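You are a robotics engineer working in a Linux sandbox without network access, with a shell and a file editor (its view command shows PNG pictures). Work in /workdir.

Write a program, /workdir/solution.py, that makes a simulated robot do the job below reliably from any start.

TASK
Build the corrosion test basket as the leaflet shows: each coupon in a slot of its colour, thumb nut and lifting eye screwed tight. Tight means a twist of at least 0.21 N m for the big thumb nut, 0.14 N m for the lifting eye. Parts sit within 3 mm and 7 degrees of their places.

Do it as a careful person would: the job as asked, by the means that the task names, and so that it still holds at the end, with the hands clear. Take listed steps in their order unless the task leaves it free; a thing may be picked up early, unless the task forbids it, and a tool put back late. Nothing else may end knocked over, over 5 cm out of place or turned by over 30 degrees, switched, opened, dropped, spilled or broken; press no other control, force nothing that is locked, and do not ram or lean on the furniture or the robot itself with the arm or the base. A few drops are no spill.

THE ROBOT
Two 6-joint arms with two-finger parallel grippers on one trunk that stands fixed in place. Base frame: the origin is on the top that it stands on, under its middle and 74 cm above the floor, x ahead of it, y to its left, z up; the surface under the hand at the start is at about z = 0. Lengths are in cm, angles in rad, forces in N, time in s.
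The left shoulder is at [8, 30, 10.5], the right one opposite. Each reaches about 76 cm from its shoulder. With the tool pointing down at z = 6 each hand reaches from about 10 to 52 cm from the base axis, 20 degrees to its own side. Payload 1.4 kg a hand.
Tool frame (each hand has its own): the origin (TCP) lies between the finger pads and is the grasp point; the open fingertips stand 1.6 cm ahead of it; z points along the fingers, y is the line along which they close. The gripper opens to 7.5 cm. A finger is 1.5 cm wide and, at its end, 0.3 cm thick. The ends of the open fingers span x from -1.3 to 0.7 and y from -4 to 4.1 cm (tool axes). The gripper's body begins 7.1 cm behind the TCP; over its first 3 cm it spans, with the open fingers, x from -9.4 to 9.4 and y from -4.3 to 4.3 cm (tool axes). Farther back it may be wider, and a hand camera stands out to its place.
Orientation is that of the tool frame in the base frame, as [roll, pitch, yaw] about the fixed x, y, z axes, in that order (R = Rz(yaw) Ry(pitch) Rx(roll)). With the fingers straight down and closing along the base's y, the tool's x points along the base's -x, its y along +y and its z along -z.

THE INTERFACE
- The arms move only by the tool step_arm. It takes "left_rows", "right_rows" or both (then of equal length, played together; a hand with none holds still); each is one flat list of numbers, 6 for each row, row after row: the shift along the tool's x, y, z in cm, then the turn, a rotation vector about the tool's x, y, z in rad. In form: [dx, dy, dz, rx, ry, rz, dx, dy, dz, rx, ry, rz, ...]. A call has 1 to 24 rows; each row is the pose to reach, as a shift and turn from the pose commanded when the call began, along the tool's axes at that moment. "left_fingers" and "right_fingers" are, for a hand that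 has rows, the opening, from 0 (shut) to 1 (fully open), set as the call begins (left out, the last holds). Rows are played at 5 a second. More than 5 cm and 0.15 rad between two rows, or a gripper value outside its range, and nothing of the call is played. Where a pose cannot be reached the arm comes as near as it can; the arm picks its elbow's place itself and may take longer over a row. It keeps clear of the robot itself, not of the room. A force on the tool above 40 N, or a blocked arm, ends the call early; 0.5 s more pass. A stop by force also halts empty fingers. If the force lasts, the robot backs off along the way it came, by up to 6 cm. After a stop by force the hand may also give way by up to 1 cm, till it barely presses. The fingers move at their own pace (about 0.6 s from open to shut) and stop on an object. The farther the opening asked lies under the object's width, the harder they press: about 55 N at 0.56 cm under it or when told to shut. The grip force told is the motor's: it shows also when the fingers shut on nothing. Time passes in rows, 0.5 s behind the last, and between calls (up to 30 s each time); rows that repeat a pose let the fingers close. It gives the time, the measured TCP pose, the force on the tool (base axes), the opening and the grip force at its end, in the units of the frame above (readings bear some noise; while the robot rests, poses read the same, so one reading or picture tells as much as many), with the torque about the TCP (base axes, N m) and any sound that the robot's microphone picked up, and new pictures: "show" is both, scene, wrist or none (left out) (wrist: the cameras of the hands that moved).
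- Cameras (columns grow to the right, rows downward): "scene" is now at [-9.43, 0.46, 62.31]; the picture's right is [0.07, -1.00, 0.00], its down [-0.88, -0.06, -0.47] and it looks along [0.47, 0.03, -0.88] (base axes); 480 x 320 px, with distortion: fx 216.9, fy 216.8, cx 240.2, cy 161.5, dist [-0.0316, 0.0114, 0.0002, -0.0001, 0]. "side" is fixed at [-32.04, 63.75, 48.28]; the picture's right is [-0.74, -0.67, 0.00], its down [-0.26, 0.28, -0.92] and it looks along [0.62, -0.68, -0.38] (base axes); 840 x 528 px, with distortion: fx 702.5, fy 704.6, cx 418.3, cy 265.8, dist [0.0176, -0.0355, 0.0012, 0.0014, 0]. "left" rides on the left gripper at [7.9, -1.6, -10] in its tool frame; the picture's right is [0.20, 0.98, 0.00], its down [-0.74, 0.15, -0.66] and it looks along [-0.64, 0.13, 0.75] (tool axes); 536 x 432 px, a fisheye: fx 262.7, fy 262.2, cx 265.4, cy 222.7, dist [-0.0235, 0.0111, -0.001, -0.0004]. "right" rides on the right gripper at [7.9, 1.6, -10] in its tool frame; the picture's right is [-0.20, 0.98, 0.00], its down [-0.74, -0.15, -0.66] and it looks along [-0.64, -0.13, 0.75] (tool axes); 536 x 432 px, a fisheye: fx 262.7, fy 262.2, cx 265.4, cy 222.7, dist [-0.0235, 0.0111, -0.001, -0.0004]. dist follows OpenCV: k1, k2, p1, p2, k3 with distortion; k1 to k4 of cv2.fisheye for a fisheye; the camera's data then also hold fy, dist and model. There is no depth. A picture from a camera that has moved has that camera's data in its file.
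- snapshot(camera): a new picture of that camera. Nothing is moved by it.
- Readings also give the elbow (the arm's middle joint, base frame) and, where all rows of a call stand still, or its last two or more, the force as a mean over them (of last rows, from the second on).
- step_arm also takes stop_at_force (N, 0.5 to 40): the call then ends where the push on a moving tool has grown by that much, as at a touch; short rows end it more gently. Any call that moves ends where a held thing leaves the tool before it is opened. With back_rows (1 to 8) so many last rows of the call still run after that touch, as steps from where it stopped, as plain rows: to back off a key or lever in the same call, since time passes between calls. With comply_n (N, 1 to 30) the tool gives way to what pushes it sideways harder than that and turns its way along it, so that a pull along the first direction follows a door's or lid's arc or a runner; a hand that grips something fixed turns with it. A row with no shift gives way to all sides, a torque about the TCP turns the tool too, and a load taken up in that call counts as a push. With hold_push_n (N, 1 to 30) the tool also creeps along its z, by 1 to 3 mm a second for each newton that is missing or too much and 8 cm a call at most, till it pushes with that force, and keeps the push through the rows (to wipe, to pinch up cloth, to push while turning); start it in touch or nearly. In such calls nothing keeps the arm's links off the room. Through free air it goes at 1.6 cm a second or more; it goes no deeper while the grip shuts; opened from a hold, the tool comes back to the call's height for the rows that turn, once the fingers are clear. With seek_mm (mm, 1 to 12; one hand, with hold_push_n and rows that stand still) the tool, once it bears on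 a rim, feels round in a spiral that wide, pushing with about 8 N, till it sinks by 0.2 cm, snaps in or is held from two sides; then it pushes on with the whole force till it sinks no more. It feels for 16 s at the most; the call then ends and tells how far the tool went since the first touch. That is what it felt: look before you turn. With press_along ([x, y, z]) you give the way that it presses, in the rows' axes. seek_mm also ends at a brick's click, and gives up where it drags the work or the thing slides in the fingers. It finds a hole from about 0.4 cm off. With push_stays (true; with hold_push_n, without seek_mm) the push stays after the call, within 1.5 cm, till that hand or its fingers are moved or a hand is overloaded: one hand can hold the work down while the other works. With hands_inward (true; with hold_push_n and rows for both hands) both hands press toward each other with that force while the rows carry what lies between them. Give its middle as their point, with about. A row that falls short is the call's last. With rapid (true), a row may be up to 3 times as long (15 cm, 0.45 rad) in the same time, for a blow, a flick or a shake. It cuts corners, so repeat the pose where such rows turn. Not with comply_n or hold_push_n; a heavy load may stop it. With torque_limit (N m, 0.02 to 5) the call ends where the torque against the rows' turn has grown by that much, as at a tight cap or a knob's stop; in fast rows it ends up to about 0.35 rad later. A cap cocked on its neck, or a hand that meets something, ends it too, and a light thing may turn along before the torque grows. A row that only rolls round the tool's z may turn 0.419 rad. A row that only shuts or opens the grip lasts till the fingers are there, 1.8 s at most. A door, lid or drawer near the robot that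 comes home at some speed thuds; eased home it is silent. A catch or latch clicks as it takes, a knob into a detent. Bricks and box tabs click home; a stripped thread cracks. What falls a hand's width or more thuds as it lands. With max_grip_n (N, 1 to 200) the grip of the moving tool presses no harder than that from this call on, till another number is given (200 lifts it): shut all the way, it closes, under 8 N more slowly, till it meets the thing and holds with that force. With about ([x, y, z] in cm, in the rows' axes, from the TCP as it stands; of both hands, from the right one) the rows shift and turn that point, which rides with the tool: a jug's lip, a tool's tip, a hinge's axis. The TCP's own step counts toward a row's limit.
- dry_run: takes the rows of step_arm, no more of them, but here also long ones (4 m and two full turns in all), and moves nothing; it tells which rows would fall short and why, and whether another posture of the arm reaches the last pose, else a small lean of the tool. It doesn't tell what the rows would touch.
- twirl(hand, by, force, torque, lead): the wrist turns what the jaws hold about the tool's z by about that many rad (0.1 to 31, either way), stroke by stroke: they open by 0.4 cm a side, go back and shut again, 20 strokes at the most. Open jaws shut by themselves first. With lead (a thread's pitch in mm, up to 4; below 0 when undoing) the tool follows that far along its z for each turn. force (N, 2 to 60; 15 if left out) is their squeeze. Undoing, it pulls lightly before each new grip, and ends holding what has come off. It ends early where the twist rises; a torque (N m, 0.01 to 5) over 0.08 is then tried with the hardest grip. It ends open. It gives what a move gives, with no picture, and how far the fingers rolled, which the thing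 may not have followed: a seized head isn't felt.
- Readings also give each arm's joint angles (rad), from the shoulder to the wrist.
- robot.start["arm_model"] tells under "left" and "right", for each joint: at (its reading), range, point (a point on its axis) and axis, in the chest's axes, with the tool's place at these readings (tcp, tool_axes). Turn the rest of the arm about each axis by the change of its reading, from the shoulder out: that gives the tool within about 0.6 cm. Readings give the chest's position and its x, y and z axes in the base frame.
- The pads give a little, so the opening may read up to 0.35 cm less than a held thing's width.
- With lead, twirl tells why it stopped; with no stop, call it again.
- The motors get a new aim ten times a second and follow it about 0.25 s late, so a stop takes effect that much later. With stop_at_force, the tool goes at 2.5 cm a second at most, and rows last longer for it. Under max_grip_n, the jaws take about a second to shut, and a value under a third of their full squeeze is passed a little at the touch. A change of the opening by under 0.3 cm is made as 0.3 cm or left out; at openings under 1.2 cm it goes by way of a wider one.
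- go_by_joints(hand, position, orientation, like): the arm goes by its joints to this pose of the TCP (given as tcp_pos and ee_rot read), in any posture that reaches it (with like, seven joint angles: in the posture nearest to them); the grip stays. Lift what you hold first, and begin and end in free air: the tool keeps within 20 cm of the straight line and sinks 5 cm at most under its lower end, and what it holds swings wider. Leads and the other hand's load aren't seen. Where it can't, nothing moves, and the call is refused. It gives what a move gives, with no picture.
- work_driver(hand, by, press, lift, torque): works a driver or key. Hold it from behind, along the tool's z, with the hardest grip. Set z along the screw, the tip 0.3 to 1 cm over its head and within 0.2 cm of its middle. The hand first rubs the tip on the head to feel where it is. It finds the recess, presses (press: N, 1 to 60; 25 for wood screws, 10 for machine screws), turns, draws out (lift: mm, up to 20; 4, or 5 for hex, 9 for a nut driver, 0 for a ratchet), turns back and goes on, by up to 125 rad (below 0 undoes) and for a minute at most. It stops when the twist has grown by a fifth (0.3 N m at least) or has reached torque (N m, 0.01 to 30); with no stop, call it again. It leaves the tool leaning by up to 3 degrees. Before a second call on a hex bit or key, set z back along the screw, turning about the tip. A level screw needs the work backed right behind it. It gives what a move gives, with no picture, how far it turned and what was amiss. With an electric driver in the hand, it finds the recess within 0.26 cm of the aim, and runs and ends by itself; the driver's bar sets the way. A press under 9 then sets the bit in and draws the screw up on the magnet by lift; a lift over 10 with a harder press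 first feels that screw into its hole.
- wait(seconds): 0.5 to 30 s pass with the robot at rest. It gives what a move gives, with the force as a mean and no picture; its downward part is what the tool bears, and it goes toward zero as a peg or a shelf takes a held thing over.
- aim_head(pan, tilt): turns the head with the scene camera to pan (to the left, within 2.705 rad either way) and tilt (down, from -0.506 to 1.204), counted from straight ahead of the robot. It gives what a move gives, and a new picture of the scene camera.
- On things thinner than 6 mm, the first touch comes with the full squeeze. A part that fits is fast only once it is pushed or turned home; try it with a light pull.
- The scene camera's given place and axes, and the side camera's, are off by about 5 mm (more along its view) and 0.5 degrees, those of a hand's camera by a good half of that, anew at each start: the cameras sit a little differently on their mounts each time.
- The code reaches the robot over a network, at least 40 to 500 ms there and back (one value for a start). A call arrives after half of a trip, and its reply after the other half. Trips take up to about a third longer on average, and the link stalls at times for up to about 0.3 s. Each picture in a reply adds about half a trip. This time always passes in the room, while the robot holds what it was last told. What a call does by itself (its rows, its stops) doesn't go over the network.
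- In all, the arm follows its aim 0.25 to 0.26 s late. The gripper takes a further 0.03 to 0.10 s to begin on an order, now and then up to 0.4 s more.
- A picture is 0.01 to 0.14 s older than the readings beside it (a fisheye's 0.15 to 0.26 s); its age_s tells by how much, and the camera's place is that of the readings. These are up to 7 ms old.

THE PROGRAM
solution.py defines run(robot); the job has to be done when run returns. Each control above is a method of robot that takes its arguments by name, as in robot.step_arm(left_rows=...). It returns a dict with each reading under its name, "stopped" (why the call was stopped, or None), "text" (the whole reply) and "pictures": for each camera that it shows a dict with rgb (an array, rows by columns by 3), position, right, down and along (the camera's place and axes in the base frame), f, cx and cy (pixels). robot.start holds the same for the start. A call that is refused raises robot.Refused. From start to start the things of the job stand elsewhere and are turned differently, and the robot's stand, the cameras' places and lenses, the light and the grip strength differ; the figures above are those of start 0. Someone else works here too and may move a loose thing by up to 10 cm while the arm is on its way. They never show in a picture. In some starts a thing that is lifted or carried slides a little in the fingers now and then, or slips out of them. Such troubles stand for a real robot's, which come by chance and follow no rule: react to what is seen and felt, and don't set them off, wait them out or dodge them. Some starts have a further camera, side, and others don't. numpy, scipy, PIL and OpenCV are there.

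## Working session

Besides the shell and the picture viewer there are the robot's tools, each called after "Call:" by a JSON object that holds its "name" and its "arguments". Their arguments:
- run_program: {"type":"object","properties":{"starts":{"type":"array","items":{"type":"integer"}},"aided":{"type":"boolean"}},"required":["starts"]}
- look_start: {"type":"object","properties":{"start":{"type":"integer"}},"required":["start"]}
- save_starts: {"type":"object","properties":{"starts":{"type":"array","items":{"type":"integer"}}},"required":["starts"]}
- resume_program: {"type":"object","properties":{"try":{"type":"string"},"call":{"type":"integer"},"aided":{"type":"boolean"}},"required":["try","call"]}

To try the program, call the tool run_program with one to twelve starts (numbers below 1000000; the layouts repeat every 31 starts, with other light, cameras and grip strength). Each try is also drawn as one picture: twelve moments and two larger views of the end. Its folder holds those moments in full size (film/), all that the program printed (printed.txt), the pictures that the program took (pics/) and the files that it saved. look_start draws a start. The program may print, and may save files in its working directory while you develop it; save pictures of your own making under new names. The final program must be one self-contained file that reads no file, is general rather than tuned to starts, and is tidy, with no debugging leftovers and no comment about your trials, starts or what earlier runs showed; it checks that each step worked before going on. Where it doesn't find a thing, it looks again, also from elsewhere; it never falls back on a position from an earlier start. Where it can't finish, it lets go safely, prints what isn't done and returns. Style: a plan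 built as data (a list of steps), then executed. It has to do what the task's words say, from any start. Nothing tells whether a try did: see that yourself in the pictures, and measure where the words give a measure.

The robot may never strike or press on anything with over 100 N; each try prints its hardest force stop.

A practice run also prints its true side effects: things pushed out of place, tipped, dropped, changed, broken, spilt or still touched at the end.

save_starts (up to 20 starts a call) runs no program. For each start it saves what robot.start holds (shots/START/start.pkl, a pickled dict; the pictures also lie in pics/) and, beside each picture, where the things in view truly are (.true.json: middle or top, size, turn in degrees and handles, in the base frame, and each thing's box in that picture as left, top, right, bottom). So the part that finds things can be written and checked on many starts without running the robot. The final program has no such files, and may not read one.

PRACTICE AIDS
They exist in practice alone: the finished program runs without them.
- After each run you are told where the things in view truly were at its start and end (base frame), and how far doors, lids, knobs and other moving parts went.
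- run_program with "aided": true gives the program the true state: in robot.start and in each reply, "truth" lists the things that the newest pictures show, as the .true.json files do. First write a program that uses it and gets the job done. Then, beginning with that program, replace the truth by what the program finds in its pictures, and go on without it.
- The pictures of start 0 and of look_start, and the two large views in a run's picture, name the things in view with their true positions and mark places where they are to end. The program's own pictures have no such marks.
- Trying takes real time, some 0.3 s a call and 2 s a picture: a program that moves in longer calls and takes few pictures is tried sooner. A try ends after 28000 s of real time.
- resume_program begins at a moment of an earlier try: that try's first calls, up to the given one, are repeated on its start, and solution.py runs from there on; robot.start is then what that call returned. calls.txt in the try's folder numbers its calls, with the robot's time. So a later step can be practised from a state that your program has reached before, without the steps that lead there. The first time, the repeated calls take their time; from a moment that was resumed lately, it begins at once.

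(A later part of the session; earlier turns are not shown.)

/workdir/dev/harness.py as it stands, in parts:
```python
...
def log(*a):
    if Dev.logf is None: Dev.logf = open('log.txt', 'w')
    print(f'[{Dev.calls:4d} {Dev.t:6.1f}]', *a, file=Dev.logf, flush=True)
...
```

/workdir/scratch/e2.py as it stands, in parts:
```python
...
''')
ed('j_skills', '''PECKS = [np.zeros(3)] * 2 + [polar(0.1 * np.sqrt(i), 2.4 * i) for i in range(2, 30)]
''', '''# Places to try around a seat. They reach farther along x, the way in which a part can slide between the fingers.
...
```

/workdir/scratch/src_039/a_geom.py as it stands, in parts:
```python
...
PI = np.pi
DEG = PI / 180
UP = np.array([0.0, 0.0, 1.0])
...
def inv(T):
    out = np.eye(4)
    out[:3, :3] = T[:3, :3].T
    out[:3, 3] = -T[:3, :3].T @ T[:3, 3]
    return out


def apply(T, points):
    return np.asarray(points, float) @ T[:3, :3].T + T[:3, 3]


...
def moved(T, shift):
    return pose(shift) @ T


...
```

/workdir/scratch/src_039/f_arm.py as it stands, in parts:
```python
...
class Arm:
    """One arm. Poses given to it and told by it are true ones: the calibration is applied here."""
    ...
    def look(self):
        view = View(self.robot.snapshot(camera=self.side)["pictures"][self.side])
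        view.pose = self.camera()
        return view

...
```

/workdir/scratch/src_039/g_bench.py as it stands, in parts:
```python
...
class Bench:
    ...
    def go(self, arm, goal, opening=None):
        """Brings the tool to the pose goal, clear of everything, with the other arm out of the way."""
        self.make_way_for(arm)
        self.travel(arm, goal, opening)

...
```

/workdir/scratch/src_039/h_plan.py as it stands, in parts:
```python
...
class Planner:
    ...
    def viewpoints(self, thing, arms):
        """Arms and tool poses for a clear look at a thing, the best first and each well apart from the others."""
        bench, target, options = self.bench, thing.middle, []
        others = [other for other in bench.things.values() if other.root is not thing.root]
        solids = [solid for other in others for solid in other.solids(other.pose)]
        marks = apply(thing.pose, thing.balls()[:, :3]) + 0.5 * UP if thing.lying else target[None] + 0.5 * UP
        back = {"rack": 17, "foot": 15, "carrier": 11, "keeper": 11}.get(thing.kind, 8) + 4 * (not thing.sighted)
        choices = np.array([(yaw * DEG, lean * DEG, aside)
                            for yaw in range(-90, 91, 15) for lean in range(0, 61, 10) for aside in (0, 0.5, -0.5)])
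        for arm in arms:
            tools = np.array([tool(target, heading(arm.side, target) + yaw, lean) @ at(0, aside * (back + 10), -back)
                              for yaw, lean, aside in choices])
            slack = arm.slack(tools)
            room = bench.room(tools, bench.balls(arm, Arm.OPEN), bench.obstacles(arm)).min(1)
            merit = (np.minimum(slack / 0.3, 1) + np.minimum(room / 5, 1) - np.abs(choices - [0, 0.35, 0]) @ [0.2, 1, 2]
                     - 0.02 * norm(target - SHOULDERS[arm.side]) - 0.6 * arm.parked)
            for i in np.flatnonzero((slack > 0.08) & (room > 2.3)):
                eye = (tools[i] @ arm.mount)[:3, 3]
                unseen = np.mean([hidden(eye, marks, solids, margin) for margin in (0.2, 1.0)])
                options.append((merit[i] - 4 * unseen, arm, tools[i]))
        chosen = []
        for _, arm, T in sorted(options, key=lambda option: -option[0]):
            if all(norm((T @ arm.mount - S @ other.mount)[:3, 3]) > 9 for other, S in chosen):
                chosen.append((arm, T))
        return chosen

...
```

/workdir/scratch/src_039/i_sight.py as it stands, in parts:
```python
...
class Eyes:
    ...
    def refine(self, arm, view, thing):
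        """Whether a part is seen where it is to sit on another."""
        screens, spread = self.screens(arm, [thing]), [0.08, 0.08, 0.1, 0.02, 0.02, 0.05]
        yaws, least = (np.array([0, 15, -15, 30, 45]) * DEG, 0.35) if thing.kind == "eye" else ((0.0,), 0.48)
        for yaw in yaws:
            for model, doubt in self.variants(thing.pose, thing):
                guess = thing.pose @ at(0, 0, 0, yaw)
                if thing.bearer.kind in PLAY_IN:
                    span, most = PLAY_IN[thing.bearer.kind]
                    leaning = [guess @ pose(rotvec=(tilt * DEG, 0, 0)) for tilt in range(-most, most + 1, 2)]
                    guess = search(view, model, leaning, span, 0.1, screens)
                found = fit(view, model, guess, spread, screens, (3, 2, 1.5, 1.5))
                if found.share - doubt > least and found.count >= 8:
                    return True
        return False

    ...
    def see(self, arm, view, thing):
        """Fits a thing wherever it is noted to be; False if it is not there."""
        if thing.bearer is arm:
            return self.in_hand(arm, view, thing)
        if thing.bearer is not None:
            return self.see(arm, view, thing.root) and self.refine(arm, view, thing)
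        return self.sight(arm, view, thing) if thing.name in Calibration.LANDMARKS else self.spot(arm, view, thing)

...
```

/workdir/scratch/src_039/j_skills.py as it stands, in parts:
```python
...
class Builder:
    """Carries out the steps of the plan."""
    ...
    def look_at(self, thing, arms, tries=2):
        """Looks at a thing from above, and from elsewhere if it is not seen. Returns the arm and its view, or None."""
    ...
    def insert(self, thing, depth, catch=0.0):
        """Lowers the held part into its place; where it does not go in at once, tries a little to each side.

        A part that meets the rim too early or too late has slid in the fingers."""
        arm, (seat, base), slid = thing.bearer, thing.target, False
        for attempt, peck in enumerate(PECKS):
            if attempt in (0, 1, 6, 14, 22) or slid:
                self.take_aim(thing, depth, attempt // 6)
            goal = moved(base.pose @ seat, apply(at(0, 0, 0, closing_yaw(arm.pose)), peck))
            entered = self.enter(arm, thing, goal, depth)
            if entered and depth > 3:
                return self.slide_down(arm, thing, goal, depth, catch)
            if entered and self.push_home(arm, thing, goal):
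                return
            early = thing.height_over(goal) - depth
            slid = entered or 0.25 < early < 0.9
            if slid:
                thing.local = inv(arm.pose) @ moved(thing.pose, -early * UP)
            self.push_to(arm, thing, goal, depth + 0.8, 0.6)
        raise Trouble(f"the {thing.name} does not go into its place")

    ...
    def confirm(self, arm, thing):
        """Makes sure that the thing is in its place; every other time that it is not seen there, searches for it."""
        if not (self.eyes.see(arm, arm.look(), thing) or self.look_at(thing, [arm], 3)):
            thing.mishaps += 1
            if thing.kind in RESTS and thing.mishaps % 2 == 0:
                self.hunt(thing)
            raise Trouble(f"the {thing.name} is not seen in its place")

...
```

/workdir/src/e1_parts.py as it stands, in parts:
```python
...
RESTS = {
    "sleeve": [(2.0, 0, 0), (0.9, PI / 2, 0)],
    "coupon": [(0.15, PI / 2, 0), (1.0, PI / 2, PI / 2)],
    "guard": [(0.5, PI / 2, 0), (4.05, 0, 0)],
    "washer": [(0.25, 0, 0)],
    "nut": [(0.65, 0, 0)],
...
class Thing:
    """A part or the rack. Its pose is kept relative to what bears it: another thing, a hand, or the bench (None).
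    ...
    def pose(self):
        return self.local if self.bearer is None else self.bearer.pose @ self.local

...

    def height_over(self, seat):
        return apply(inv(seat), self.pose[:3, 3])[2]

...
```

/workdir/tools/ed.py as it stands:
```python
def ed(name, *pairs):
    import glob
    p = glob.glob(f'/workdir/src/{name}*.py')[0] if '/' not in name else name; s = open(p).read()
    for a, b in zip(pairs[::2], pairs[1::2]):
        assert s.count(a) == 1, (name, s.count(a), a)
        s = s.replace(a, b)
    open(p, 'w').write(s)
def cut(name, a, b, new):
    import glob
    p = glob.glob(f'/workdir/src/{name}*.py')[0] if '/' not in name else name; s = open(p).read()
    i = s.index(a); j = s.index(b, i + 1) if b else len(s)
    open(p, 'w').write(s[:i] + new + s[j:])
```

```bash
cd /workdir && sed -n 472,510p runs/040_start175/log.txt | cut -c1-240; grep -a -h "screw\|gap" runs/040_start176/log.txt | head -20 | cut -c1-200; cat dev/trace.py | head -80
```

```text
[ 290  749.8] .insert coupon 6 1.40 0.00
[ 290  749.8] ..take_aim coupon 6 1.40 0
[ 290  749.8] ...=route [[-0.94 -0.05  1.81  1.14 -0.12 -0.4 ]] left to [22.21  7.47 13.65] lean 15
[ 292  754.0]   fit137 in_hand_coupon6 share 0.81 n 29 moved [-0.18  0.03 -0.03 -0.35 -1.5   0.62]
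[ 292  754.0]   fit138 in_hand_coupon6 share 0.60 n 24 moved [ 0.04  0.01 -0.    0.01  0.89 -0.07]
[ 292  754.0]   fit139 in_hand_coupon6 share 0.83 n 29 moved [-0.02 -0.01  0.   -0.15  0.06  0.05]
[ 292  754.0]   fit140 in_hand_coupon6 share 0.81 n 29 moved [-0.18  0.03 -0.03 -0.35 -1.5   0.62]
[ 292  754.0]   fit141 in_hand_coupon6 share 0.60 n 24 moved [ 0.04  0.01 -0.    0.01  0.89 -0.07]
[ 292  754.0]   fit142 in_hand_coupon6 share 0.83 n 29 moved [-0.02 -0.01  0.   -0.15  0.06  0.05]
[ 292  754.0] ...=see True left coupon 6 est [22.4   7.17  6.32] yaw 102.0 tilt 1.6 inhand [1.56 0.09 7.12] TRUE [23.0, 7.4, 10.2] z0 6.7 yaw -77.0 tilt 1
[ 292  754.0]   fit143 sight_foot share 0.83 n 104 moved [ 0.02 -0.04  0.05 -0.25 -0.21  0.06]
[ 292  754.0] ...=see True left foot est [19.27 12.13  0.05] yaw -17.1 tilt 0.3 TRUE [19.9, 12.1, 7.4] z0 0.0 yaw -16.0 tilt 0
[ 295  761.2] ...=settle None miss [ 0.01  0.03 -0.05] rot [-0.02 -0.25 -0.06] droop [ 1  1  9 -8  8 -1]
[ 296  763.9] ...=push_to 0.58 to 0.40 rel [ 0.05 -0.05  0.98 -0.34  0.23  0.09] F [-0.2  0.5  5.1]
[ 296  763.9] ..=enter True coupon 6 at -0.42
[ 297  765.9] ..=push_to 1.33 to -0.45 rel [-0.21 -0.16  0.88 -0.44  0.91  0.28] F [-0.3  0.1  8.6]
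[ 298  767.6] ..=push_to 0.11 to 2.20 rel [ 0.1  -0.05  2.31 -0.23  0.24  0.24] F [ 0.9  0.6 -0.1]
[ 298  767.6] ..take_aim coupon 6 1.40 0
[ 298  767.6] ...=route [[-0.94 -0.04  1.81  1.14 -0.11 -0.39]] left to [22.14  7.62 13.13] lean 14
[ 300  769.8]   fit144 in_hand_coupon6 share 0.63 n 22 moved [ 0.14 -0.02  0.01  0.19  1.24  0.01]
[ 300  769.8]   fit145 in_hand_coupon6 share 0.71 n 27 moved [ 0.17 -0.03  0.02  0.06  1.44 -0.05]
[ 300  769.8]   fit146 in_hand_coupon6 share 0.83 n 30 moved [ 0.02  0.   -0.   -0.07  0.15  0.41]
[ 300  769.8]   fit147 in_hand_coupon6 share 0.63 n 22 moved [ 0.14 -0.02  0.01  0.19  1.24  0.01]
[ 300  769.8]   fit148 in_hand_coupon6 share 0.71 n 27 moved [ 0.17 -0.03  0.02  0.06  1.44 -0.05]
[ 300  769.8]   fit149 in_hand_coupon6 share 0.83 n 30 moved [ 0.02  0.   -0.   -0.07  0.15  0.41]
[ 300  769.8] ...=see True left coupon 6 est [22.16  7.68  5.35] yaw 103.0 tilt 1.0 inhand [1.98 0.06 7.52] TRUE [22.8, 7.6, 9.8] z0 6.2 yaw -76.0 tilt 3
[ 300  769.8]   fit150 sight_foot share 0.87 n 115 moved [ 0.04  0.04  0.05 -0.19 -0.41  0.16]
[ 300  769.8] ...=see True left foot est [19.31 12.21  0.05] yaw -17.0 tilt 0.4 TRUE [19.9, 12.1, 7.4] z0 0.0 yaw -16.0 tilt 0
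[ 304  779.2] ...=settle None miss [ 0.1  -0.03 -0.02] rot [-0.09 -0.22 -0.26] droop [-2  4  6 -7  8  0]
[ 305  781.8] ...=push_to 0.16 to 0.40 rel [-0.01 -0.05  0.56 -0.18  0.21 -0.03] F [ 0.3  1.  -1.1]
[ 305  781.8] ..=enter True coupon 6 at -0.84
[ 306  783.9] ..=push_to 0.89 to -0.45 rel [-0.07 -0.02  0.44 -0.19  0.33  0.09] F [ 0.  -1.9  5.7]
[ 306  783.9] .let_go coupon 6
[ 308  786.8] ..=fingers None tcp [20.04  8.78 10.21] lean 16 gap 1.22 F [-1.1  0.   0.4] lag [-1  3  8 -7  8  0]
[ 310  789.0]   fit151 sight_foot share 0.83 n 129 moved [-0.02 -0.01  0.04  0.11  0.08 -0.24]
[ 310  789.0] ..=see True left foot est [19.24 12.17  0.04] yaw -17.4 tilt 0.1 TRUE [19.9, 12.1, 7.4] z0 0.0 yaw -16.0 tilt 0
[ 310  789.0]   fit152 refine_coupon6 share 0.36 n 8 moved [ 0.01 -0.04 -0.01  0.92  0.25  0.8 ]
[ 310  789.0]   fit153 refine_coupon6 share 0.36 n 8 moved [ 0.01 -0.04 -0.01  0.92  0.25  0.8 ]
[ 310  789.0] .=see False left coupon 6 est [20.03  8.66  1.93] yaw 102.6 tilt 0.1 local [  1.8   -3.12   0.4    0.     0.   120.01] TRUE [17.3, 9.7, 5.5] z0 2.0 yaw -137.0 tilt 0
[  36   89.2] ...=fingers None tcp [17.47 17.51  3.67] lean 25 gap 2.29 F [-0.3 -1.8  0.6] lag [-1  1 -3  4 -1  3]
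[  37   91.2] ..=pick None tcp [17.62 17.69  7.03] lean 25 gap 2.29 F [ 1.3  1.8 -2.5] lag [  2 -15  -2   6  36   1]
[  55  129.3] ..=fingers None tcp [24.36  1.75  5.33] lean 25 gap 3.29 F [-0.7  1.   0.2] lag [ -3  -5  -2  -7 -10   1]
[  65  149.2] ...=fingers None tcp [17.62 -8.86  3.79] lean 30 gap 1.66 F [-0.2 -0.7 -0.4] lag [-3 -6  0  5 -2  3]
[  66  151.2] ..=pick None tcp [17.69 -8.85  6.62] lean 30 gap 1.66 F [ 0.7  1.2 -0.8] lag [ -1 -13   1   4  -3   3]
[  84  179.5] ..=fingers None tcp [25.19  1.12  8.94] lean 30 gap 2.67 F [-0.2  0.8 -0.5] lag [-3 -6  2  2 -2  1]
[  97  211.6] ...=fingers None tcp [ 21.07 -16.11   7.63] lean 20 gap 0.23 F [ 0.2 -1.6  0.7] lag [-2 -1  4 -9 -2  0]
[  98  213.5] ..=pick None tcp [ 21.07 -16.2   11.12] lean 20 gap 0.23 F [ 0.7 -0.5  0. ] lag [-1  3 10 -9 -3 -1]
[ 106  225.7] ..=fingers None tcp [25.58 -1.33  9.24] lean 20 gap 1.23 F [-0.2 -0.1  0.3] lag [-3 -1  5 -8 -1  1]
[ 116  249.3] ...=fingers None tcp [ 24.62 -18.44   7.32] lean 5 gap 0.22 F [ 0.1  0.2 -0.5] lag [-7 -3 -3  5  0  5]
[ 117  251.3] ..=pick None tcp [ 24.52 -18.47  10.25] lean 5 gap 0.22 F [-0.3 -0.2 -0.5] lag [-4 -1 -7  7 -2  2]
[ 127  268.0] ..=fingers None tcp [28.28  0.64  8.84] lean 5 gap 1.22 F [-0.3  0.3  1. ] lag [ 1 -6  2  0 -3 -4]
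[ 134  278.7] ...=fingers None tcp [ 28.29 -20.46   7.46] lean 10 gap 0.21 F [-0.3 -0.4  0.9] lag [-5  1 -3  5  4  8]
[ 135  280.6] ..=pick None tcp [ 28.18 -20.43  10.31] lean 10 gap 0.21 F [ 0.3  0.4 -0.2] lag [ -2  -3 -10   8  -2  -3]
[ 144  295.0] ..=fingers None tcp [27.29  3.97  9.02] lean 11 gap 1.21 F [-0.8 -0.6  0.1] lag [ 2 -7  2 -1 -2 -1]
[ 151  305.0] ...=fingers None tcp [ 32.03 -22.48   7.53] lean 10 gap 0.21 F [0.4 0.4 0.9] lag [-3 -5  5 -2  4  4]
[ 152  307.0] ..=pick None tcp [ 31.97 -22.4   10.46] lean 10 gap 0.21 F [0.7 0.2 0.2] lag [-4 -5 -5  6  1  2]
[ 163  326.6] ..=fingers None tcp [23.95  5.01  9.12] lean 11 gap 1.21 F [0.4 1.4 0.6] lag [ 0 -9  3 -1  0  3]
[ 171  340.2] ...=fingers None tcp [ 35.78 -24.24   7.34] lean 0 gap 0.21 F [-0.6 -1.3  0.2] lag [-4 -2 -2  4 -1  4]
[ 172  342.2] ..=pick None tcp [ 35.76 -24.19  10.09] lean 0 gap 0.21 F [ 1.  -0.5 -0.3] lag [-3 -9 -8 11 -1  4]

# ---- tracing
def _desc(x):
    if isinstance(x, Thing): return x.name
    if isinstance(x, Arm): return x.side
    if isinstance(x, Step): return f'<{x.action} {x.part}>'
    if isinstance(x, Grip): return f'grip({x.merit:.1f} {x.arm.side if x.arm else None} w{x.handle.width if x.arm else 0} lean {np.arcsin(-x.hold[2, 0]) / DEG if x.arm else 0:.0f}/{180 - tilt_of(x.hold) / DEG if x.arm else 0:.0f} to {x.bearer.name if x.bearer else None})'
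    if isinstance(x, np.ndarray): return str(x[:3, 3]) if x.shape == (4, 4) else str(x) if x.size < 8 else '..'
    if isinstance(x, (list, tuple)): return '[' + ','.join(_desc(y) for y in x[:4]) + ']'
    if isinstance(x, float): return f'{x:.2f}'
    if isinstance(x, (View, Survey)): return ''
    return str(x)
Dev.depth = 0
def _trace(cls, name, after=None, enter=True):
    f = getattr(cls, name)
    def g(self, *a, **k):
        if enter: log('.' * Dev.depth + name, *[_desc(x) for x in a])
        Dev.depth += 1
        try: r = f(self, *a, **k)
        finally: Dev.depth -= 1
        if after: log('.' * Dev.depth + '=' + name, _desc(r), after(self, *a))
        return r
    setattr(cls, name, g)
def nearest_truth(thing):
    names = [TRUE_NAMES[thing.kind]] if thing.kind in TRUE_NAMES else ['guard rod'] if thing.kind == 'guard' else [c + ' coupon' for c in ('copper', 'brass', 'steel')] if thing.kind == 'coupon' else []
    l = [t for n in names for t in Dev.truth.get(n, [])]
    return min(l, key=lambda t: norm(np.array(t['centre']) - thing.middle)) if l else None
def where(thing):
    T = thing.pose; s = f'{thing.name} est {T[:3, 3]} yaw {yaw_of(T) / DEG:.1f} tilt {tilt_of(T) / DEG:.1f}'
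    if isinstance(thing.bearer, Arm): s += f' inhand {thing.local[:3, 3]}'
    elif thing.bearer: s += f' local {tw(thing.local)}'
    t = nearest_truth(thing)
    if t: s += f" TRUE {t['centre']} z0 {t['foot_top_z'][0]} yaw {t['yaw']} tilt {t['tilt']}"
    return s
def armline(arm):
    T = arm.pose
    return f'tcp {T[:3, 3]} lean {180 - tilt_of(T) / DEG:.0f} gap {arm.gap} F {arm.force} lag {np.round((arm.aim - arm.read) * 1000).astype(int)}'
for _n in ('survey', 'look_at', 'locate', 'review', 'fetch', 'take_aim', 'insert', 'put_down', 'hunt', 'fit', 'stand', 'screw', 'recover', 'seek', 'acquaint'): _trace(Builder, _n)
_trace(Builder, 'pick', lambda s, t, g: armline(g.arm))
_trace(Builder, 'inspect', lambda s, t, xy: where(t))
_trace(Silhouettes, 'find', lambda s, *a: '', False)
_trace(Builder, 'let_go')
_trace(Builder, 'push_to', lambda s, arm, t, seat, h, p: f'to {h:.2f} rel {tw(inv(seat) @ t.pose)} F {arm.force}', False)
_trace(Eyes, 'see', lambda s, arm, v, t: arm.side + ' ' + where(t), False)
_trace(Arm, 'settle', lambda s, T, p=AXIS, *a: f'miss {s.miss(T, p)} rot {tw(inv(T) @ s.pose)[3:]} droop {np.round(s.droop * 1000).astype(int)}', False)
_trace(Builder, 'enter', lambda s, arm, t, seat, h: f'{t.name} at {t.height_over(seat) - h:.2f}', False)
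_trace(Arm, 'fingers', lambda s, *a: armline(s), False)
_trace(Bench, 'route', lambda s, arm, goal, *a: f'{arm.side} to {goal[:3, 3]} lean {180 - tilt_of(goal) / DEG:.0f}', False)
_trace(Builder, 'sweep', lambda s, arm, *a: armline(arm) + f' M {arm.torque[2]} tw {arm.twisting():.2f}', False)
_trace(Planner, 'station', lambda s, *a: '', False)
_ti = Trouble.__init__
def _tinit(s, *a): _ti(s, *a); log('TROUBLE', *a)
Trouble.__init__ = _tinit
View.__getstate__ = lambda s: {**s.__dict__, 'rgb': cv2.imencode('.png', s.rgb.astype(np.uint8))[1]}
View.__setstate__ = lambda s, d: s.__dict__.update({**d, 'rgb': cv2.imdecode(d['rgb'], 1).astype(np.float32)})
_see = Eyes.see
def _see_saved(self, arm, view, thing):
    if sys._getframe(1).f_code.co_name != 'see' and not os.environ.get('OFFLINE'):
        os.makedirs('sees', exist_ok=True); c, self.bench.clutter = self.bench.clutter, None
        dump((self, arm, view, thing, Dev.truth), f'sees/{Dev.n + 1}.pkl'); self.bench.clutter = c
    return _see(self, arm, view, thing)
Eyes.see = _see_saved
```

```bash
cd /workdir && cat > scratch/e1.py <<'EOF'
from ed import *
ed('e1', '''    def height_over(self, seat):''', '''    def slant(self, eye):
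        """The angle between a slender part's length and the way to the eye; a right one for any other part."""
        x, y, z = apply(inv(self.pose), eye)
        return np.arctan2(np.hypot(x, y), z - 3.5) if self.kind in ("coupon", "guard") else PI / 2

    def height_over(self, seat):''')
ed('h_plan', '''                options.append((merit[i] - 4 * unseen, arm, tools[i]))''',
 '''                options.append((merit[i] - 4 * max(unseen, thing.slant(eye) < 0.38), arm, tools[i]))''')
ed('i_sight', '''        """Whether a part is seen where it is to sit on another."""
        screens, spread = self.screens(arm, [thing]), [0.08, 0.08, 0.1, 0.02, 0.02, 0.05]
        yaws, least = (np.array([0, 15, -15, 30, 45]) * DEG, 0.35) if thing.kind == "eye" else ((0.0,), 0.48)
        for yaw in yaws:
''', '''        """Whether a part is seen where it is to sit on another. Seen end on, it cannot be told from its empty seat."""
        if thing.slant(view.pose[:3, 3]) < 0.3:
            return False
        screens, spread = self.screens(arm, [thing]), [0.08, 0.08, 0.1, 0.02, 0.02, 0.05]
        least = {"eye": 0.35, "coupon": 0.55}.get(thing.kind, 0.48)
        for yaw in np.array([0, 15, -15, 30, 45]) * DEG if thing.kind == "eye" else (0.0,):
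''')
ed('j_skills', '''        arm, (seat, base), slid = thing.bearer, thing.target, False
''', '''        arm, (seat, base), gripped, slid = thing.bearer, thing.target, thing.local, False
''', '''            early = thing.height_over(goal) - depth
            slid = entered or 0.25 < early < 0.9
            if slid:
                thing.local = inv(arm.pose) @ moved(thing.pose, -early * UP)
''', '''            slid = entered or 0.25 < thing.height_over(goal) - depth < 0.9
            if slid:
                thing.local = gripped
                thing.local = inv(arm.pose) @ moved(thing.pose, (depth - thing.height_over(goal)) * UP)
''', '''        """Makes sure that the thing is in its place; every other time that it is not seen there, searches for it."""
        if not (self.eyes.see(arm, arm.look(), thing) or self.look_at(thing, [arm], 3)):
            thing.mishaps += 1
            if thing.kind in RESTS and thing.mishaps % 2 == 0:
''', '''        """Makes sure that the thing is in its place, and searches for it if it is not seen there."""
        if not (self.eyes.see(arm, arm.look(), thing) or self.look_at(thing, [arm], 3)):
            if thing.kind in RESTS:
''')
EOF
PYTHONPATH=tools python scratch/e1.py && grep -n "mishaps" src/*.py && cat dev/r1.py dev/r4.py dev/slip.py dev/res.py | head -150
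```

```text
src/e1_parts.py:224:        self.sighted, self.posture, self.mishaps = False, np.eye(4), 0
src/j_skills.py:425:            thing.mishaps += 1
src/j_skills.py:432:            if not (under and (thing.bearer is None or thing.mishaps % 2) and self.look_at(thing, [arm])):
def evaluate(robot):
    robot.snapshot(camera='scene')
    if not Dev.truth: return 'no truth'
    F = true_pose('foot'); out = []
    def rel(t): return apply(inv(F), [*t['centre'][:2], t['foot_top_z'][0]])
    for n, z in (('carrier', 1.5), ('sleeve', 5.1), ('keeper', 9.1), ('washer', 11.5), ('nut', 12.0), ('eye', 13.6)):
        t = Dev.truth[TRUE_NAMES[n]][0]; d = rel(t) - [0, 0, z]
        if norm(d) > .2 or t['tilt'] > 3: out.append(f"{n} off {d} tilt {t['tilt']}")
    for n in ('copper coupon', 'brass coupon', 'steel coupon', 'guard rod'):
        for t in Dev.truth[n]:
            p = rel(t); a = np.arctan2(p[1], p[0]) / DEG % 360
            if abs(norm(p[:2]) - (4.6 if n[0] == 'g' else 3.6)) > .3 or abs(p[2] - 1.9) > .15 or t['tilt'] > 5: out.append(f"{n} at {p} tilt {t['tilt']}")
            log(n, p, round(a), t['tilt'])
    return '; '.join(out) or 'ALL IN PLACE'
def go_on(robot, b, first):
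    try:
        for step in PLAN[first:]:
            save_state(b, f'{PLAN.index(step)} {step.action} {step.part}')
            b.perform(step)
        b.perform(CLEAR_HANDS); save_state(b, 'end')
        e = evaluate(robot); log('EVAL', e); print(e)
    except Exception as e: log(traceback.format_exc()); print('FAIL', step.action, step.part, repr(e))
    print('t', Dev.t, 'calls', Dev.calls)
def run(robot):
    robot = Wrapped(robot); go_on(robot, Builder(robot, PLAN), 0)
def go_on(robot, b, first):
    for step in PLAN[first:]:
        try:
            save_state(b, f'{PLAN.index(step)} {step.action} {step.part}')
            b.perform(step)
        except Exception as e:
            log(traceback.format_exc()); print('FAIL', step.action, step.part, repr(e))
            if not isinstance(e, Trouble) or b.bench.held() or step.part.split()[0] not in ('coupon', 'guard', 'washer'): break
    else:
        b.perform(CLEAR_HANDS); save_state(b, 'end')
        e = evaluate(robot); log('EVAL', e); print(e)
    print('t', Dev.t, 'calls', Dev.calls)
def run(robot):
    rng = np.random.default_rng(int(abs(robot.start['left_tcp_pos'][0]) * 1000 + robot.start['right_tcp_pos'][2] * 100))
    names = ['sleeve', *[f'coupon {i + 1}' for i in rng.choice(6, 2, replace=False)], f'guard rod {rng.integers(1, 4)}', 'washer', 'nut', 'eye']
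    Dev.slips = {n: int(rng.integers(7, 17)) for n in names}; print(Dev.slips)
    robot = Wrapped(robot); go_on(robot, Builder(robot, PLAN), 0)
# ---- simulated slips: Dev.slips maps a part's name to the number of commands after the grip at which it is let go
Dev.slips = {}; Dev.fuse = None
_play = Arm.play
def _play_slip(self, commands, opening=None, **options):
    if Dev.fuse is not None and Dev.fuse[0] is self and opening is None:
        commands = np.array(commands)
        if len(commands) > Dev.fuse[1]:
            k, Dev.fuse = Dev.fuse[1], None
            if k: _play(self, commands[:k], **options)
            try: _play(self, np.r_[commands[k:k + 2]], self.gap + 0.45)
            except Trouble: pass
            _play(self, [self.aim] * 3, 0)
            self.aim_known = True
            log('SIMULATED SLIP at', self.pose[:3, 3])
            raise Trouble('simulated slip')
        Dev.fuse[1] -= len(commands)
    return _play(self, commands, opening, **options)
Arm.play = _play_slip
_fits = Handle.fits
def _fits_slip(self, gap):
    f = sys._getframe(1)
    if f.f_code.co_name == 'pick' and f.f_locals['thing'].name in Dev.slips and _fits(self, gap):
        Dev.fuse = [f.f_locals['arm'], Dev.slips.pop(f.f_locals['thing'].name)]
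    return _fits(self, gap)
Handle.fits = _fits_slip
def resume(robot, path):
    robot = Wrapped(robot); b = load_state(path, robot)
    for t in b.things.values(): t.edges, t.shape = KINDS[t.kind]
    b.plan = PLAN
    return robot, b
```

```bash
cd /workdir && cat > dev/views.py <<'EOF'
_fit_step = Builder.fit
def _probe(self, thing, tag):
    arm = min(self.arms, key=lambda arm: arm.parked)
    for i, (arm, T) in enumerate(self.planner.viewpoints(thing, [arm])[:3]):
        self.bench.go(arm, T, Arm.OPEN)
        view = self.eyes.look(arm, thing)
        log('PROBE', tag, thing.name, i, self.eyes.see(arm, view, thing), f'slant {thing.slant(view.pose[:3, 3]) / DEG:.0f}')
def _fit_probe(self, step):
    thing = self.things[step.part]
    if thing.kind in ('coupon', 'guard') and thing.bearer is self.things['rack']:
        old = thing.local, thing.bearer; thing.local, thing.bearer = step.seat, self.things[step.on]
        ghost = self.things['ghost'] = Thing('ghost', thing.kind, *old)
        try: _probe(self, thing, 'EMPTY')
        finally: thing.local, thing.bearer = old; del self.things['ghost']
    _fit_step(self, step)
    if thing.kind in ('coupon', 'guard'): _probe(self, thing, 'FULL')
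Builder.fit = _fit_probe
EOF
cat tools/build.sh; tools/build.sh dev/trace.py dev/r1.py dev/views.py
```

```text
#!/bin/bash
# build.sh [dev files...]
cd /workdir; python3 - <<'PY'
import glob
open('solution.py', 'w').write('\n\n\n'.join(open(p).read().strip('\n') for p in sorted(glob.glob('src/*.py'))) + '\n')
PY
if [ $# -gt 0 ]; then cat dev/harness.py "$@" >> solution.py; fi
python3 -c "import ast;ast.parse(open('/workdir/solution.py').read())"
```

Call:
{"name": "run_program", "arguments": {"starts": [175,181,182,183], "aided": true}}

```text
start 175: the program ran to its end; ended at 1577 s after 692 calls; force stops 0; side effects: none; picture: runs/041_start175/film.png
truly, at the start (base frame, cm): basket foot middle [36.7, 15.1, 7.4], turned 73.0 degrees; slotted carrier middle [18.2, 31.2, 1.8], turned 89.0 degrees; keeper disc middle [48.9, 33.5, 1.2], turned 131.0 degrees; copper coupon middle [16.6, -7.4, 3.9], turned -87.0 degrees; brass coupon middle [33.4, -6.5, 3.9], turned -87.0 degrees; steel coupon middle [25.0, -7.0, 3.9], turned -87.0 degrees; copper coupon middle [29.2, -6.7, 3.9], turned -87.0 degrees; brass coupon middle [20.8, -7.2, 3.9], turned -87.0 degrees; steel coupon middle [37.6, -6.3, 3.9], turned -87.0 degrees; guard rod middle [29.5, -12.9, 4.5], turned -87.0 degrees; guard rod middle [33.7, -12.7, 4.5], turned -87.0 degrees; guard rod middle [37.9, -12.5, 4.5], turned -87.0 degrees; spacer sleeve middle [28.1, -22.6, 2.0], turned -156.0 degrees; thick washer middle [16.9, -13.6, 3.1], turned -87.0 degrees; big thumb nut middle [31.5, 3.1, 0.7], turned 129.0 degrees; lifting eye middle [22.6, 1.7, 0.8], turned 57.0 degrees
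truly, at the end (base frame, cm): basket foot middle [20.2, 12.1, 7.4], turned -19.0 degrees; slotted carrier middle [20.2, 12.0, 3.4], turned -19.0 degrees; keeper disc middle [20.2, 12.0, 10.4], turned 101.0 degrees; copper coupon middle [23.7, 10.9, 5.5], turned -19.0 degrees; brass coupon middle [17.5, 9.7, 5.5], turned -139.0 degrees; steel coupon middle [19.6, 15.6, 5.5], turned -79.0 degrees; copper coupon middle [16.9, 13.4, 5.5], turned -19.0 degrees; brass coupon middle [22.9, 14.6, 5.5], turned 41.0 degrees; steel coupon middle [20.9, 8.5, 5.5], turned -79.0 degrees; guard rod middle [21.7, 16.4, 6.1], turned 146.0 degrees; guard rod middle [15.7, 11.2, 6.1], turned -49.0 degrees; guard rod middle [23.2, 8.6, 6.1], turned -79.0 degrees; spacer sleeve middle [20.2, 12.1, 7.2], turned 154.0 degrees; thick washer middle [20.1, 12.1, 11.8], turned -109.0 degrees; big thumb nut middle [20.2, 12.1, 12.7], turned 96.0 degrees; lifting eye middle [20.2, 12.1, 16.0], turned -156.0 degrees
ALL IN PLACE
t 1576.4 calls 692

start 181: the program ran to its end; ended at 1375 s after 707 calls; force stops 0; side effects: none; picture: runs/041_start181/film.png
truly, at the start (base frame, cm): basket foot middle [22.5, 20.1, 7.4], turned -96.0 degrees; slotted carrier middle [27.7, 41.0, 1.8], turned 17.0 degrees; keeper disc middle [39.0, 25.3, 1.2], turned -110.0 degrees; copper coupon middle [24.3, 2.5, 3.9], turned -90.0 degrees; brass coupon middle [41.1, 2.5, 3.9], turned -90.0 degrees; steel coupon middle [32.7, 2.5, 3.9], turned -90.0 degrees; copper coupon middle [36.9, 2.5, 3.9], turned -90.0 degrees; brass coupon middle [28.5, 2.5, 3.9], turned -90.0 degrees; steel coupon middle [45.3, 2.5, 3.9], turned -90.0 degrees; guard rod middle [36.9, -3.7, 4.5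], turned -90.0 degrees; guard rod middle [41.1, -3.7, 4.5], turned -90.0 degrees; guard rod middle [45.3, -3.7, 4.5], turned -90.0 degrees; spacer sleeve middle [45.1, 9.2, 2.0], turned -73.0 degrees; thick washer middle [24.3, -3.7, 3.1], turned -90.0 degrees; big thumb nut middle [53.0, -6.1, 0.7], turned -137.0 degrees; lifting eye middle [22.8, -11.3, 0.8], turned 74.0 degrees
truly, at the end (base frame, cm): basket foot middle [23.9, 12.4, 7.4], turned -162.0 degrees; slotted carrier middle [23.9, 12.3, 3.4], turned -161.0 degrees; keeper disc middle [23.9, 12.3, 10.4], turned -41.0 degrees; copper coupon middle [20.6, 11.2, 5.5], turned -161.0 degrees; brass coupon middle [24.6, 15.9, 5.5], turned -101.0 degrees; steel coupon middle [26.6, 10.0, 5.5], turned -41.0 degrees; copper coupon middle [27.4, 13.5, 5.5], turned 19.0 degrees; brass coupon middle [23.2, 8.8, 5.5], turned -101.0 degrees; steel coupon middle [21.3, 14.7, 5.5], turned -40.0 degrees; guard rod middle [25.5, 8.0, 6.1], turned 64.0 degrees; guard rod middle [27.0, 15.8, 6.1], turned 141.0 degrees; guard rod middle [19.4, 13.3, 6.1], turned -56.0 degrees; spacer sleeve middle [23.9, 12.4, 7.2], turned -55.0 degrees; thick washer middle [23.9, 12.4, 11.8], turned 153.0 degrees; big thumb nut middle [23.9, 12.4, 12.7], turned 123.0 degrees; lifting eye middle [23.9, 12.4, 16.0], turned -159.0 degrees
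ALL IN PLACE
t 1375.1 calls 707

start 182: the program ran to its end; ended at 1274 s after 697 calls; force stops 0; side effects: none; picture: runs/041_start182/film.png
truly, at the start (base frame, cm): basket foot middle [23.0, 14.0, 7.4], turned 170.0 degrees; slotted carrier middle [22.0, 30.1, 1.8], turned -155.0 degrees; keeper disc middle [41.4, 31.0, 1.2], turned -35.0 degrees; copper coupon middle [14.1, -3.7, 3.9], turned -101.0 degrees; brass coupon middle [30.6, -6.9, 3.9], turned -101.0 degrees; steel coupon middle [22.3, -5.3, 3.9], turned -101.0 degrees; copper coupon middle [26.4, -6.1, 3.9], turned -101.0 degrees; brass coupon middle [18.2, -4.5, 3.9], turned -101.0 degrees; steel coupon middle [34.7, -7.7, 3.9], turned -101.0 degrees; guard rod middle [25.3, -12.2, 4.5], turned -101.0 degrees; guard rod middle [29.4, -13.0, 4.5], turned -101.0 degrees; guard rod middle [33.5, -13.8, 4.5], turned -101.0 degrees; spacer sleeve middle [38.7, 12.2, 2.0], turned 2.0 degrees; thick washer middle [12.9, -9.8, 3.1], turned -101.0 degrees; big thumb nut middle [39.8, 6.9, 0.7], turned 80.0 degrees; lifting eye middle [39.8, 18.2, 0.8], turned 38.0 degrees
truly, at the end (base frame, cm): basket foot middle [23.0, 5.9, 7.4], turned 126.0 degrees; slotted carrier middle [23.0, 5.9, 3.4], turned 125.0 degrees; keeper disc middle [23.0, 5.9, 10.4], turned 125.0 degrees; copper coupon middle [20.8, 8.7, 5.5], turned -55.0 degrees; brass coupon middle [26.6, 6.0, 5.5], turned -175.0 degrees; steel coupon middle [21.5, 2.7, 5.5], turned -115.0 degrees; copper coupon middle [24.9, 2.8, 5.5], turned -55.0 degrees; brass coupon middle [19.4, 5.8, 5.5], turned -175.0 degrees; steel coupon middle [24.7, 9.1, 5.5], turned -115.0 degrees; guard rod middle [19.2,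 3.3, 6.1], turned 140.0 degrees; guard rod middle [27.2, 4.0, 6.1], turned 125.0 degrees; guard rod middle [22.6, 10.5, 6.1], turned -160.0 degrees; spacer sleeve middle [23.0, 5.8, 7.2], turned -39.0 degrees; thick washer middle [23.1, 5.9, 11.8], turned 110.0 degrees; big thumb nut middle [23.0, 5.9, 12.7], turned -26.0 degrees; lifting eye middle [23.0, 5.9, 16.0], turned 65.0 degrees
ALL IN PLACE
t 1274.1 calls 697

start 183: the program ran to its end; ended at 1644 s after 729 calls; force stops 0; side effects: none; picture: runs/041_start183/film.png
truly, at the start (base frame, cm): basket foot middle [27.8, 6.6, 7.4], turned -163.0 degrees; slotted carrier middle [23.6, 29.8, 1.8], turned 104.0 degrees; keeper disc middle [43.4, 22.7, 1.2], turned 172.0 degrees; copper coupon middle [24.4, -10.9, 3.9], turned -86.0 degrees; brass coupon middle [41.2, -9.7, 3.9], turned -86.0 degrees; steel coupon middle [32.8, -10.3, 3.9], turned -86.0 degrees; copper coupon middle [37.0, -10.0, 3.9], turned -86.0 degrees; brass coupon middle [28.6, -10.6, 3.9], turned -86.0 degrees; steel coupon middle [45.4, -9.4, 3.9], turned -86.0 degrees; guard rod middle [37.5, -16.2, 4.5], turned -86.0 degrees; guard rod middle [41.6, -15.9, 4.5], turned -86.0 degrees; guard rod middle [45.8, -15.5, 4.5], turned -86.0 degrees; spacer sleeve middle [47.6, 4.5, 2.0], turned -77.0 degrees; thick washer middle [24.9, -17.1, 3.1], turned -86.0 degrees; big thumb nut middle [28.3, 18.1, 0.7], turned 104.0 degrees; lifting eye middle [11.3, 0.2, 0.8], turned 44.0 degrees
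truly, at the end (base frame, cm): basket foot middle [18.4, 7.4, 7.4], turned -119.0 degrees; slotted carrier middle [18.4, 7.4, 3.4], turned -119.0 degrees; keeper disc middle [18.4, 7.4, 10.4], turned 1.0 degrees; copper coupon middle [16.5, 4.4, 5.5], turned -119.0 degrees; brass coupon middle [16.5, 10.5, 5.5], turned -59.0 degrees; steel coupon middle [22.0, 7.5, 5.5], turned -179.0 degrees; copper coupon middle [20.1, 10.5, 5.5], turned -119.0 degrees; brass coupon middle [20.2, 4.3, 5.5], turned -59.0 degrees; steel coupon middle [14.8, 7.4, 5.5], turned -179.0 degrees; guard rod middle [22.4, 5.2, 6.1], turned -59.0 degrees; guard rod middle [18.3, 12.0, 6.1], turned -89.0 degrees; guard rod middle [14.5, 5.1, 6.1], turned -104.0 degrees; spacer sleeve middle [18.4, 7.4, 7.2], turned -120.0 degrees; thick washer middle [18.4, 7.4, 11.8], turned -164.0 degrees; big thumb nut middle [18.4, 7.4, 12.7], turned 0.0 degrees; lifting eye middle [18.4, 7.4, 16.0], turned 152.0 degrees
ALL IN PLACE
t 1642.7 calls 729
```

```bash
cd /workdir; grep -ah "PROBE" runs/041_start*/log.txt | sed 's/.*PROBE //' | awk '{k=$1" "$2" "$(NF-2); c[k]++} END{for(k in c) print k,c[k]}' | sort; grep -a "PROBE FULL.*False\|PROBE EMPTY.*True" runs/041_start*/log.txt | cut -c1-140; grep -a TROUBLE runs/041_start*/log.txt | cut -c1-200
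```

```text
EMPTY coupon False 68
EMPTY coupon True 4
EMPTY guard False 36
FULL coupon False 8
FULL coupon True 64
FULL guard False 6
FULL guard True 30
runs/041_start175/log.txt:[ 123  321.2] PROBE FULL coupon 1 0 False slant 39
runs/041_start175/log.txt:[ 127  333.1] PROBE FULL coupon 1 2 False slant 69
runs/041_start175/log.txt:[ 298  722.4] PROBE FULL coupon 6 1 False slant 59
runs/041_start181/log.txt:[ 169  366.8] PROBE EMPTY coupon 3 1 True slant 59
runs/041_start181/log.txt:[ 193  409.5] PROBE FULL coupon 3 0 False slant 40
runs/041_start181/log.txt:[ 359  725.6] PROBE FULL guard rod 2 1 False slant 49
runs/041_start182/log.txt:[ 237  473.8] PROBE FULL coupon 4 0 False slant 40
runs/041_start182/log.txt:[ 274  544.3] PROBE FULL coupon 5 2 False slant 40
runs/041_start182/log.txt:[ 280  552.7] PROBE EMPTY coupon 6 2 True slant 60
runs/041_start182/log.txt:[ 299  583.4] PROBE FULL coupon 6 0 False slant 41
runs/041_start182/log.txt:[ 363  695.9] PROBE FULL guard rod 2 1 False slant 60
runs/041_start182/log.txt:[ 393  747.1] PROBE FULL guard rod 3 0 False slant 49
runs/041_start182/log.txt:[ 395  752.0] PROBE FULL guard rod 3 1 False slant 59
runs/041_start182/log.txt:[ 397  754.8] PROBE FULL guard rod 3 2 False slant 69
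runs/041_start183/log.txt:[ 273  660.2] PROBE FULL coupon 4 0 False slant 40
runs/041_start183/log.txt:[ 283  678.9] PROBE EMPTY coupon 5 2 True slant 70
runs/041_start183/log.txt:[ 314  744.5] PROBE EMPTY coupon 6 2 True slant 80
runs/041_start183/log.txt:[ 406  947.8] PROBE FULL guard rod 2 2 False slant 59
```

```bash
cd /workdir && cat tools/fits.py; for s in 175 181 182 183; do grep -a -B3 "PROBE FULL.*False\|PROBE EMPTY.*True" runs/041_start$s/log.txt | grep -a "refine\|PROBE" | cut -c1-110 | sed "s/^/$s /"; done
```

```text
import sys,glob
from PIL import Image
run=sorted(glob.glob(f'/workdir/runs/*{sys.argv[1]}*'))[-1]; ids=[]
for a in sys.argv[2:]:
    ids+=list(range(int(a.split('-')[0]),int(a.split('-')[-1])+1))
import os
ims=[Image.open(f'{run}/fits/{i:03d}.jpg') for i in ids if os.path.exists(f'{run}/fits/{i:03d}.jpg')]
S=400 if len(ims)>6 else 520; cols=4 if len(ims)>6 else 3
for i in ims: i.thumbnail((S,S))
rows=[ims[k:k+cols] for k in range(0,len(ims),cols)]
W=Image.new('RGB',(max(sum(i.width for i in r) for r in rows),sum(max(i.height for i in r) for r in rows))); y=0
for r in rows:
    x=0
    for i in r: W.paste(i,(x,y)); x+=i.width
    y+=max(i.height for i in r)
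W.save('/workdir/scratch/a.png')
175 [ 123  321.2] PROBE FULL coupon 1 0 False slant 39
175 [ 127  333.1] PROBE FULL coupon 1 2 False slant 69
175 [ 298  722.4]   fit215 refine_coupon6 share 0.44 n 8 moved [-0.   -0.    0.    0.03  0.03 -3.64]
175 [ 298  722.4]   fit216 refine_coupon6 share 0.44 n 8 moved [-0.   -0.    0.    0.03  0.03 -3.64]
175 [ 298  722.4] PROBE FULL coupon 6 1 False slant 59
181 [ 169  366.8]   fit115 refine_coupon3 share 0.73 n 8 moved [ 0.04  0.04  0.2  -0.95  0.6   0.68]
181 [ 169  366.8] PROBE EMPTY coupon 3 1 True slant 59
181 [ 193  409.5] PROBE FULL coupon 3 0 False slant 40
181 [ 359  725.6]   fit294 refine_guardrod2 share 0.50 n 6 moved [-0.    0.03  0.05 -0.77 -0.08  0.  ]
181 [ 359  725.6]   fit295 refine_guardrod2 share 0.58 n 7 moved [-0.    0.04  0.06 -1.09 -0.08  0.  ]
181 [ 359  725.6] PROBE FULL guard rod 2 1 False slant 49
182 [ 237  473.8]   fit173 refine_coupon4 share 0.71 n 5 moved [-0.   -0.06  0.01  1.28 -0.07  1.27]
182 [ 237  473.8]   fit174 refine_coupon4 share 0.71 n 5 moved [-0.   -0.06  0.01  1.28 -0.07  1.27]
182 [ 237  473.8] PROBE FULL coupon 4 0 False slant 40
182 [ 274  544.3]   fit210 refine_coupon5 share 0.00 n 0 moved [ 0.    0.05 -0.   -0.91  0.03 -1.11]
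182 [ 274  544.3]   fit211 refine_coupon5 share 0.00 n 0 moved [ 0.    0.05 -0.   -0.91  0.03 -1.11]
182 [ 274  544.3] PROBE FULL coupon 5 2 False slant 40
182 [ 280  552.7]   fit220 refine_coupon6 share 0.71 n 12 moved [-0.01  0.04 -0.04 -1.05 -0.27  0.73]
182 [ 280  552.7] PROBE EMPTY coupon 6 2 True slant 60
182 [ 299  583.4]   fit233 refine_coupon6 share 0.21 n 4 moved [-0.   -0.03 -0.    0.71  0.01  0.97]
182 [ 299  583.4]   fit234 refine_coupon6 share 0.21 n 4 moved [-0.   -0.03 -0.    0.71  0.01  0.97]
182 [ 299  583.4] PROBE FULL coupon 6 0 False slant 41
182 [ 363  695.9]   fit295 refine_guardrod2 share 0.50 n 5 moved [ 0.01 -0.04 -0.02  1.09  0.22 -0.  ]
182 [ 363  695.9]   fit296 refine_guardrod2 share 0.60 n 6 moved [ 0.01 -0.04 -0.02  1.05  0.29 -0.  ]
182 [ 363  695.9] PROBE FULL guard rod 2 1 False slant 60
182 [ 393  747.1]   fit319 refine_guardrod3 share 0.86 n 6 moved [-0.   -0.01  0.   -0.67  0.18 -0.  ]
182 [ 393  747.1]   fit320 refine_guardrod3 share 1.00 n 6 moved [ 0.03  0.01 -0.05 -0.57  0.83 -0.  ]
182 [ 393  747.1] PROBE FULL guard rod 3 0 False slant 49
182 [ 395  752.0]   fit322 refine_guardrod3 share 0.70 n 7 moved [ 0.01  0.01  0.03 -0.33  0.16 -0.  ]
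182 [ 395  752.0]   fit323 refine_guardrod3 share 0.70 n 7 moved [ 0.    0.01  0.04 -0.38 -0.05 -0.  ]
182 [ 395  752.0] PROBE FULL guard rod 3 1 False slant 59
182 [ 397  754.8]   fit325 refine_guardrod3 share 0.67 n 6 moved [ 0.    0.02  0.1  -0.29  0.05  0.  ]
182 [ 397  754.8]   fit326 refine_guardrod3 share 0.56 n 5 moved [ 0.    0.02  0.1  -0.32  0.   -0.  ]
182 [ 397  754.8] PROBE FULL guard rod 3 2 False slant 69
183 [ 273  660.2] PROBE FULL coupon 4 0 False slant 40
183 [ 283  678.9]   fit185 refine_coupon5 share 0.76 n 13 moved [-0.02 -0.08  0.05  1.97 -0.21  0.03]
183 [ 283  678.9] PROBE EMPTY coupon 5 2 True slant 70
183 [ 314  744.5]   fit209 refine_coupon6 share 0.58 n 21 moved [ 0.11 -0.02 -0.11  0.12  0.61 -0.26]
183 [ 314  744.5] PROBE EMPTY coupon 6 2 True slant 80
183 [ 406  947.8]   fit275 refine_guardrod2 share 1.00 n 6 moved [-0.01  0.01  0.02 -0.13 -0.19 -0.  ]
183 [ 406  947.8]   fit276 refine_guardrod2 share 1.00 n 6 moved [-0.01  0.01  0.02 -0.13 -0.19 -0.  ]
183 [ 406  947.8] PROBE FULL guard rod 2 2 False slant 59
```

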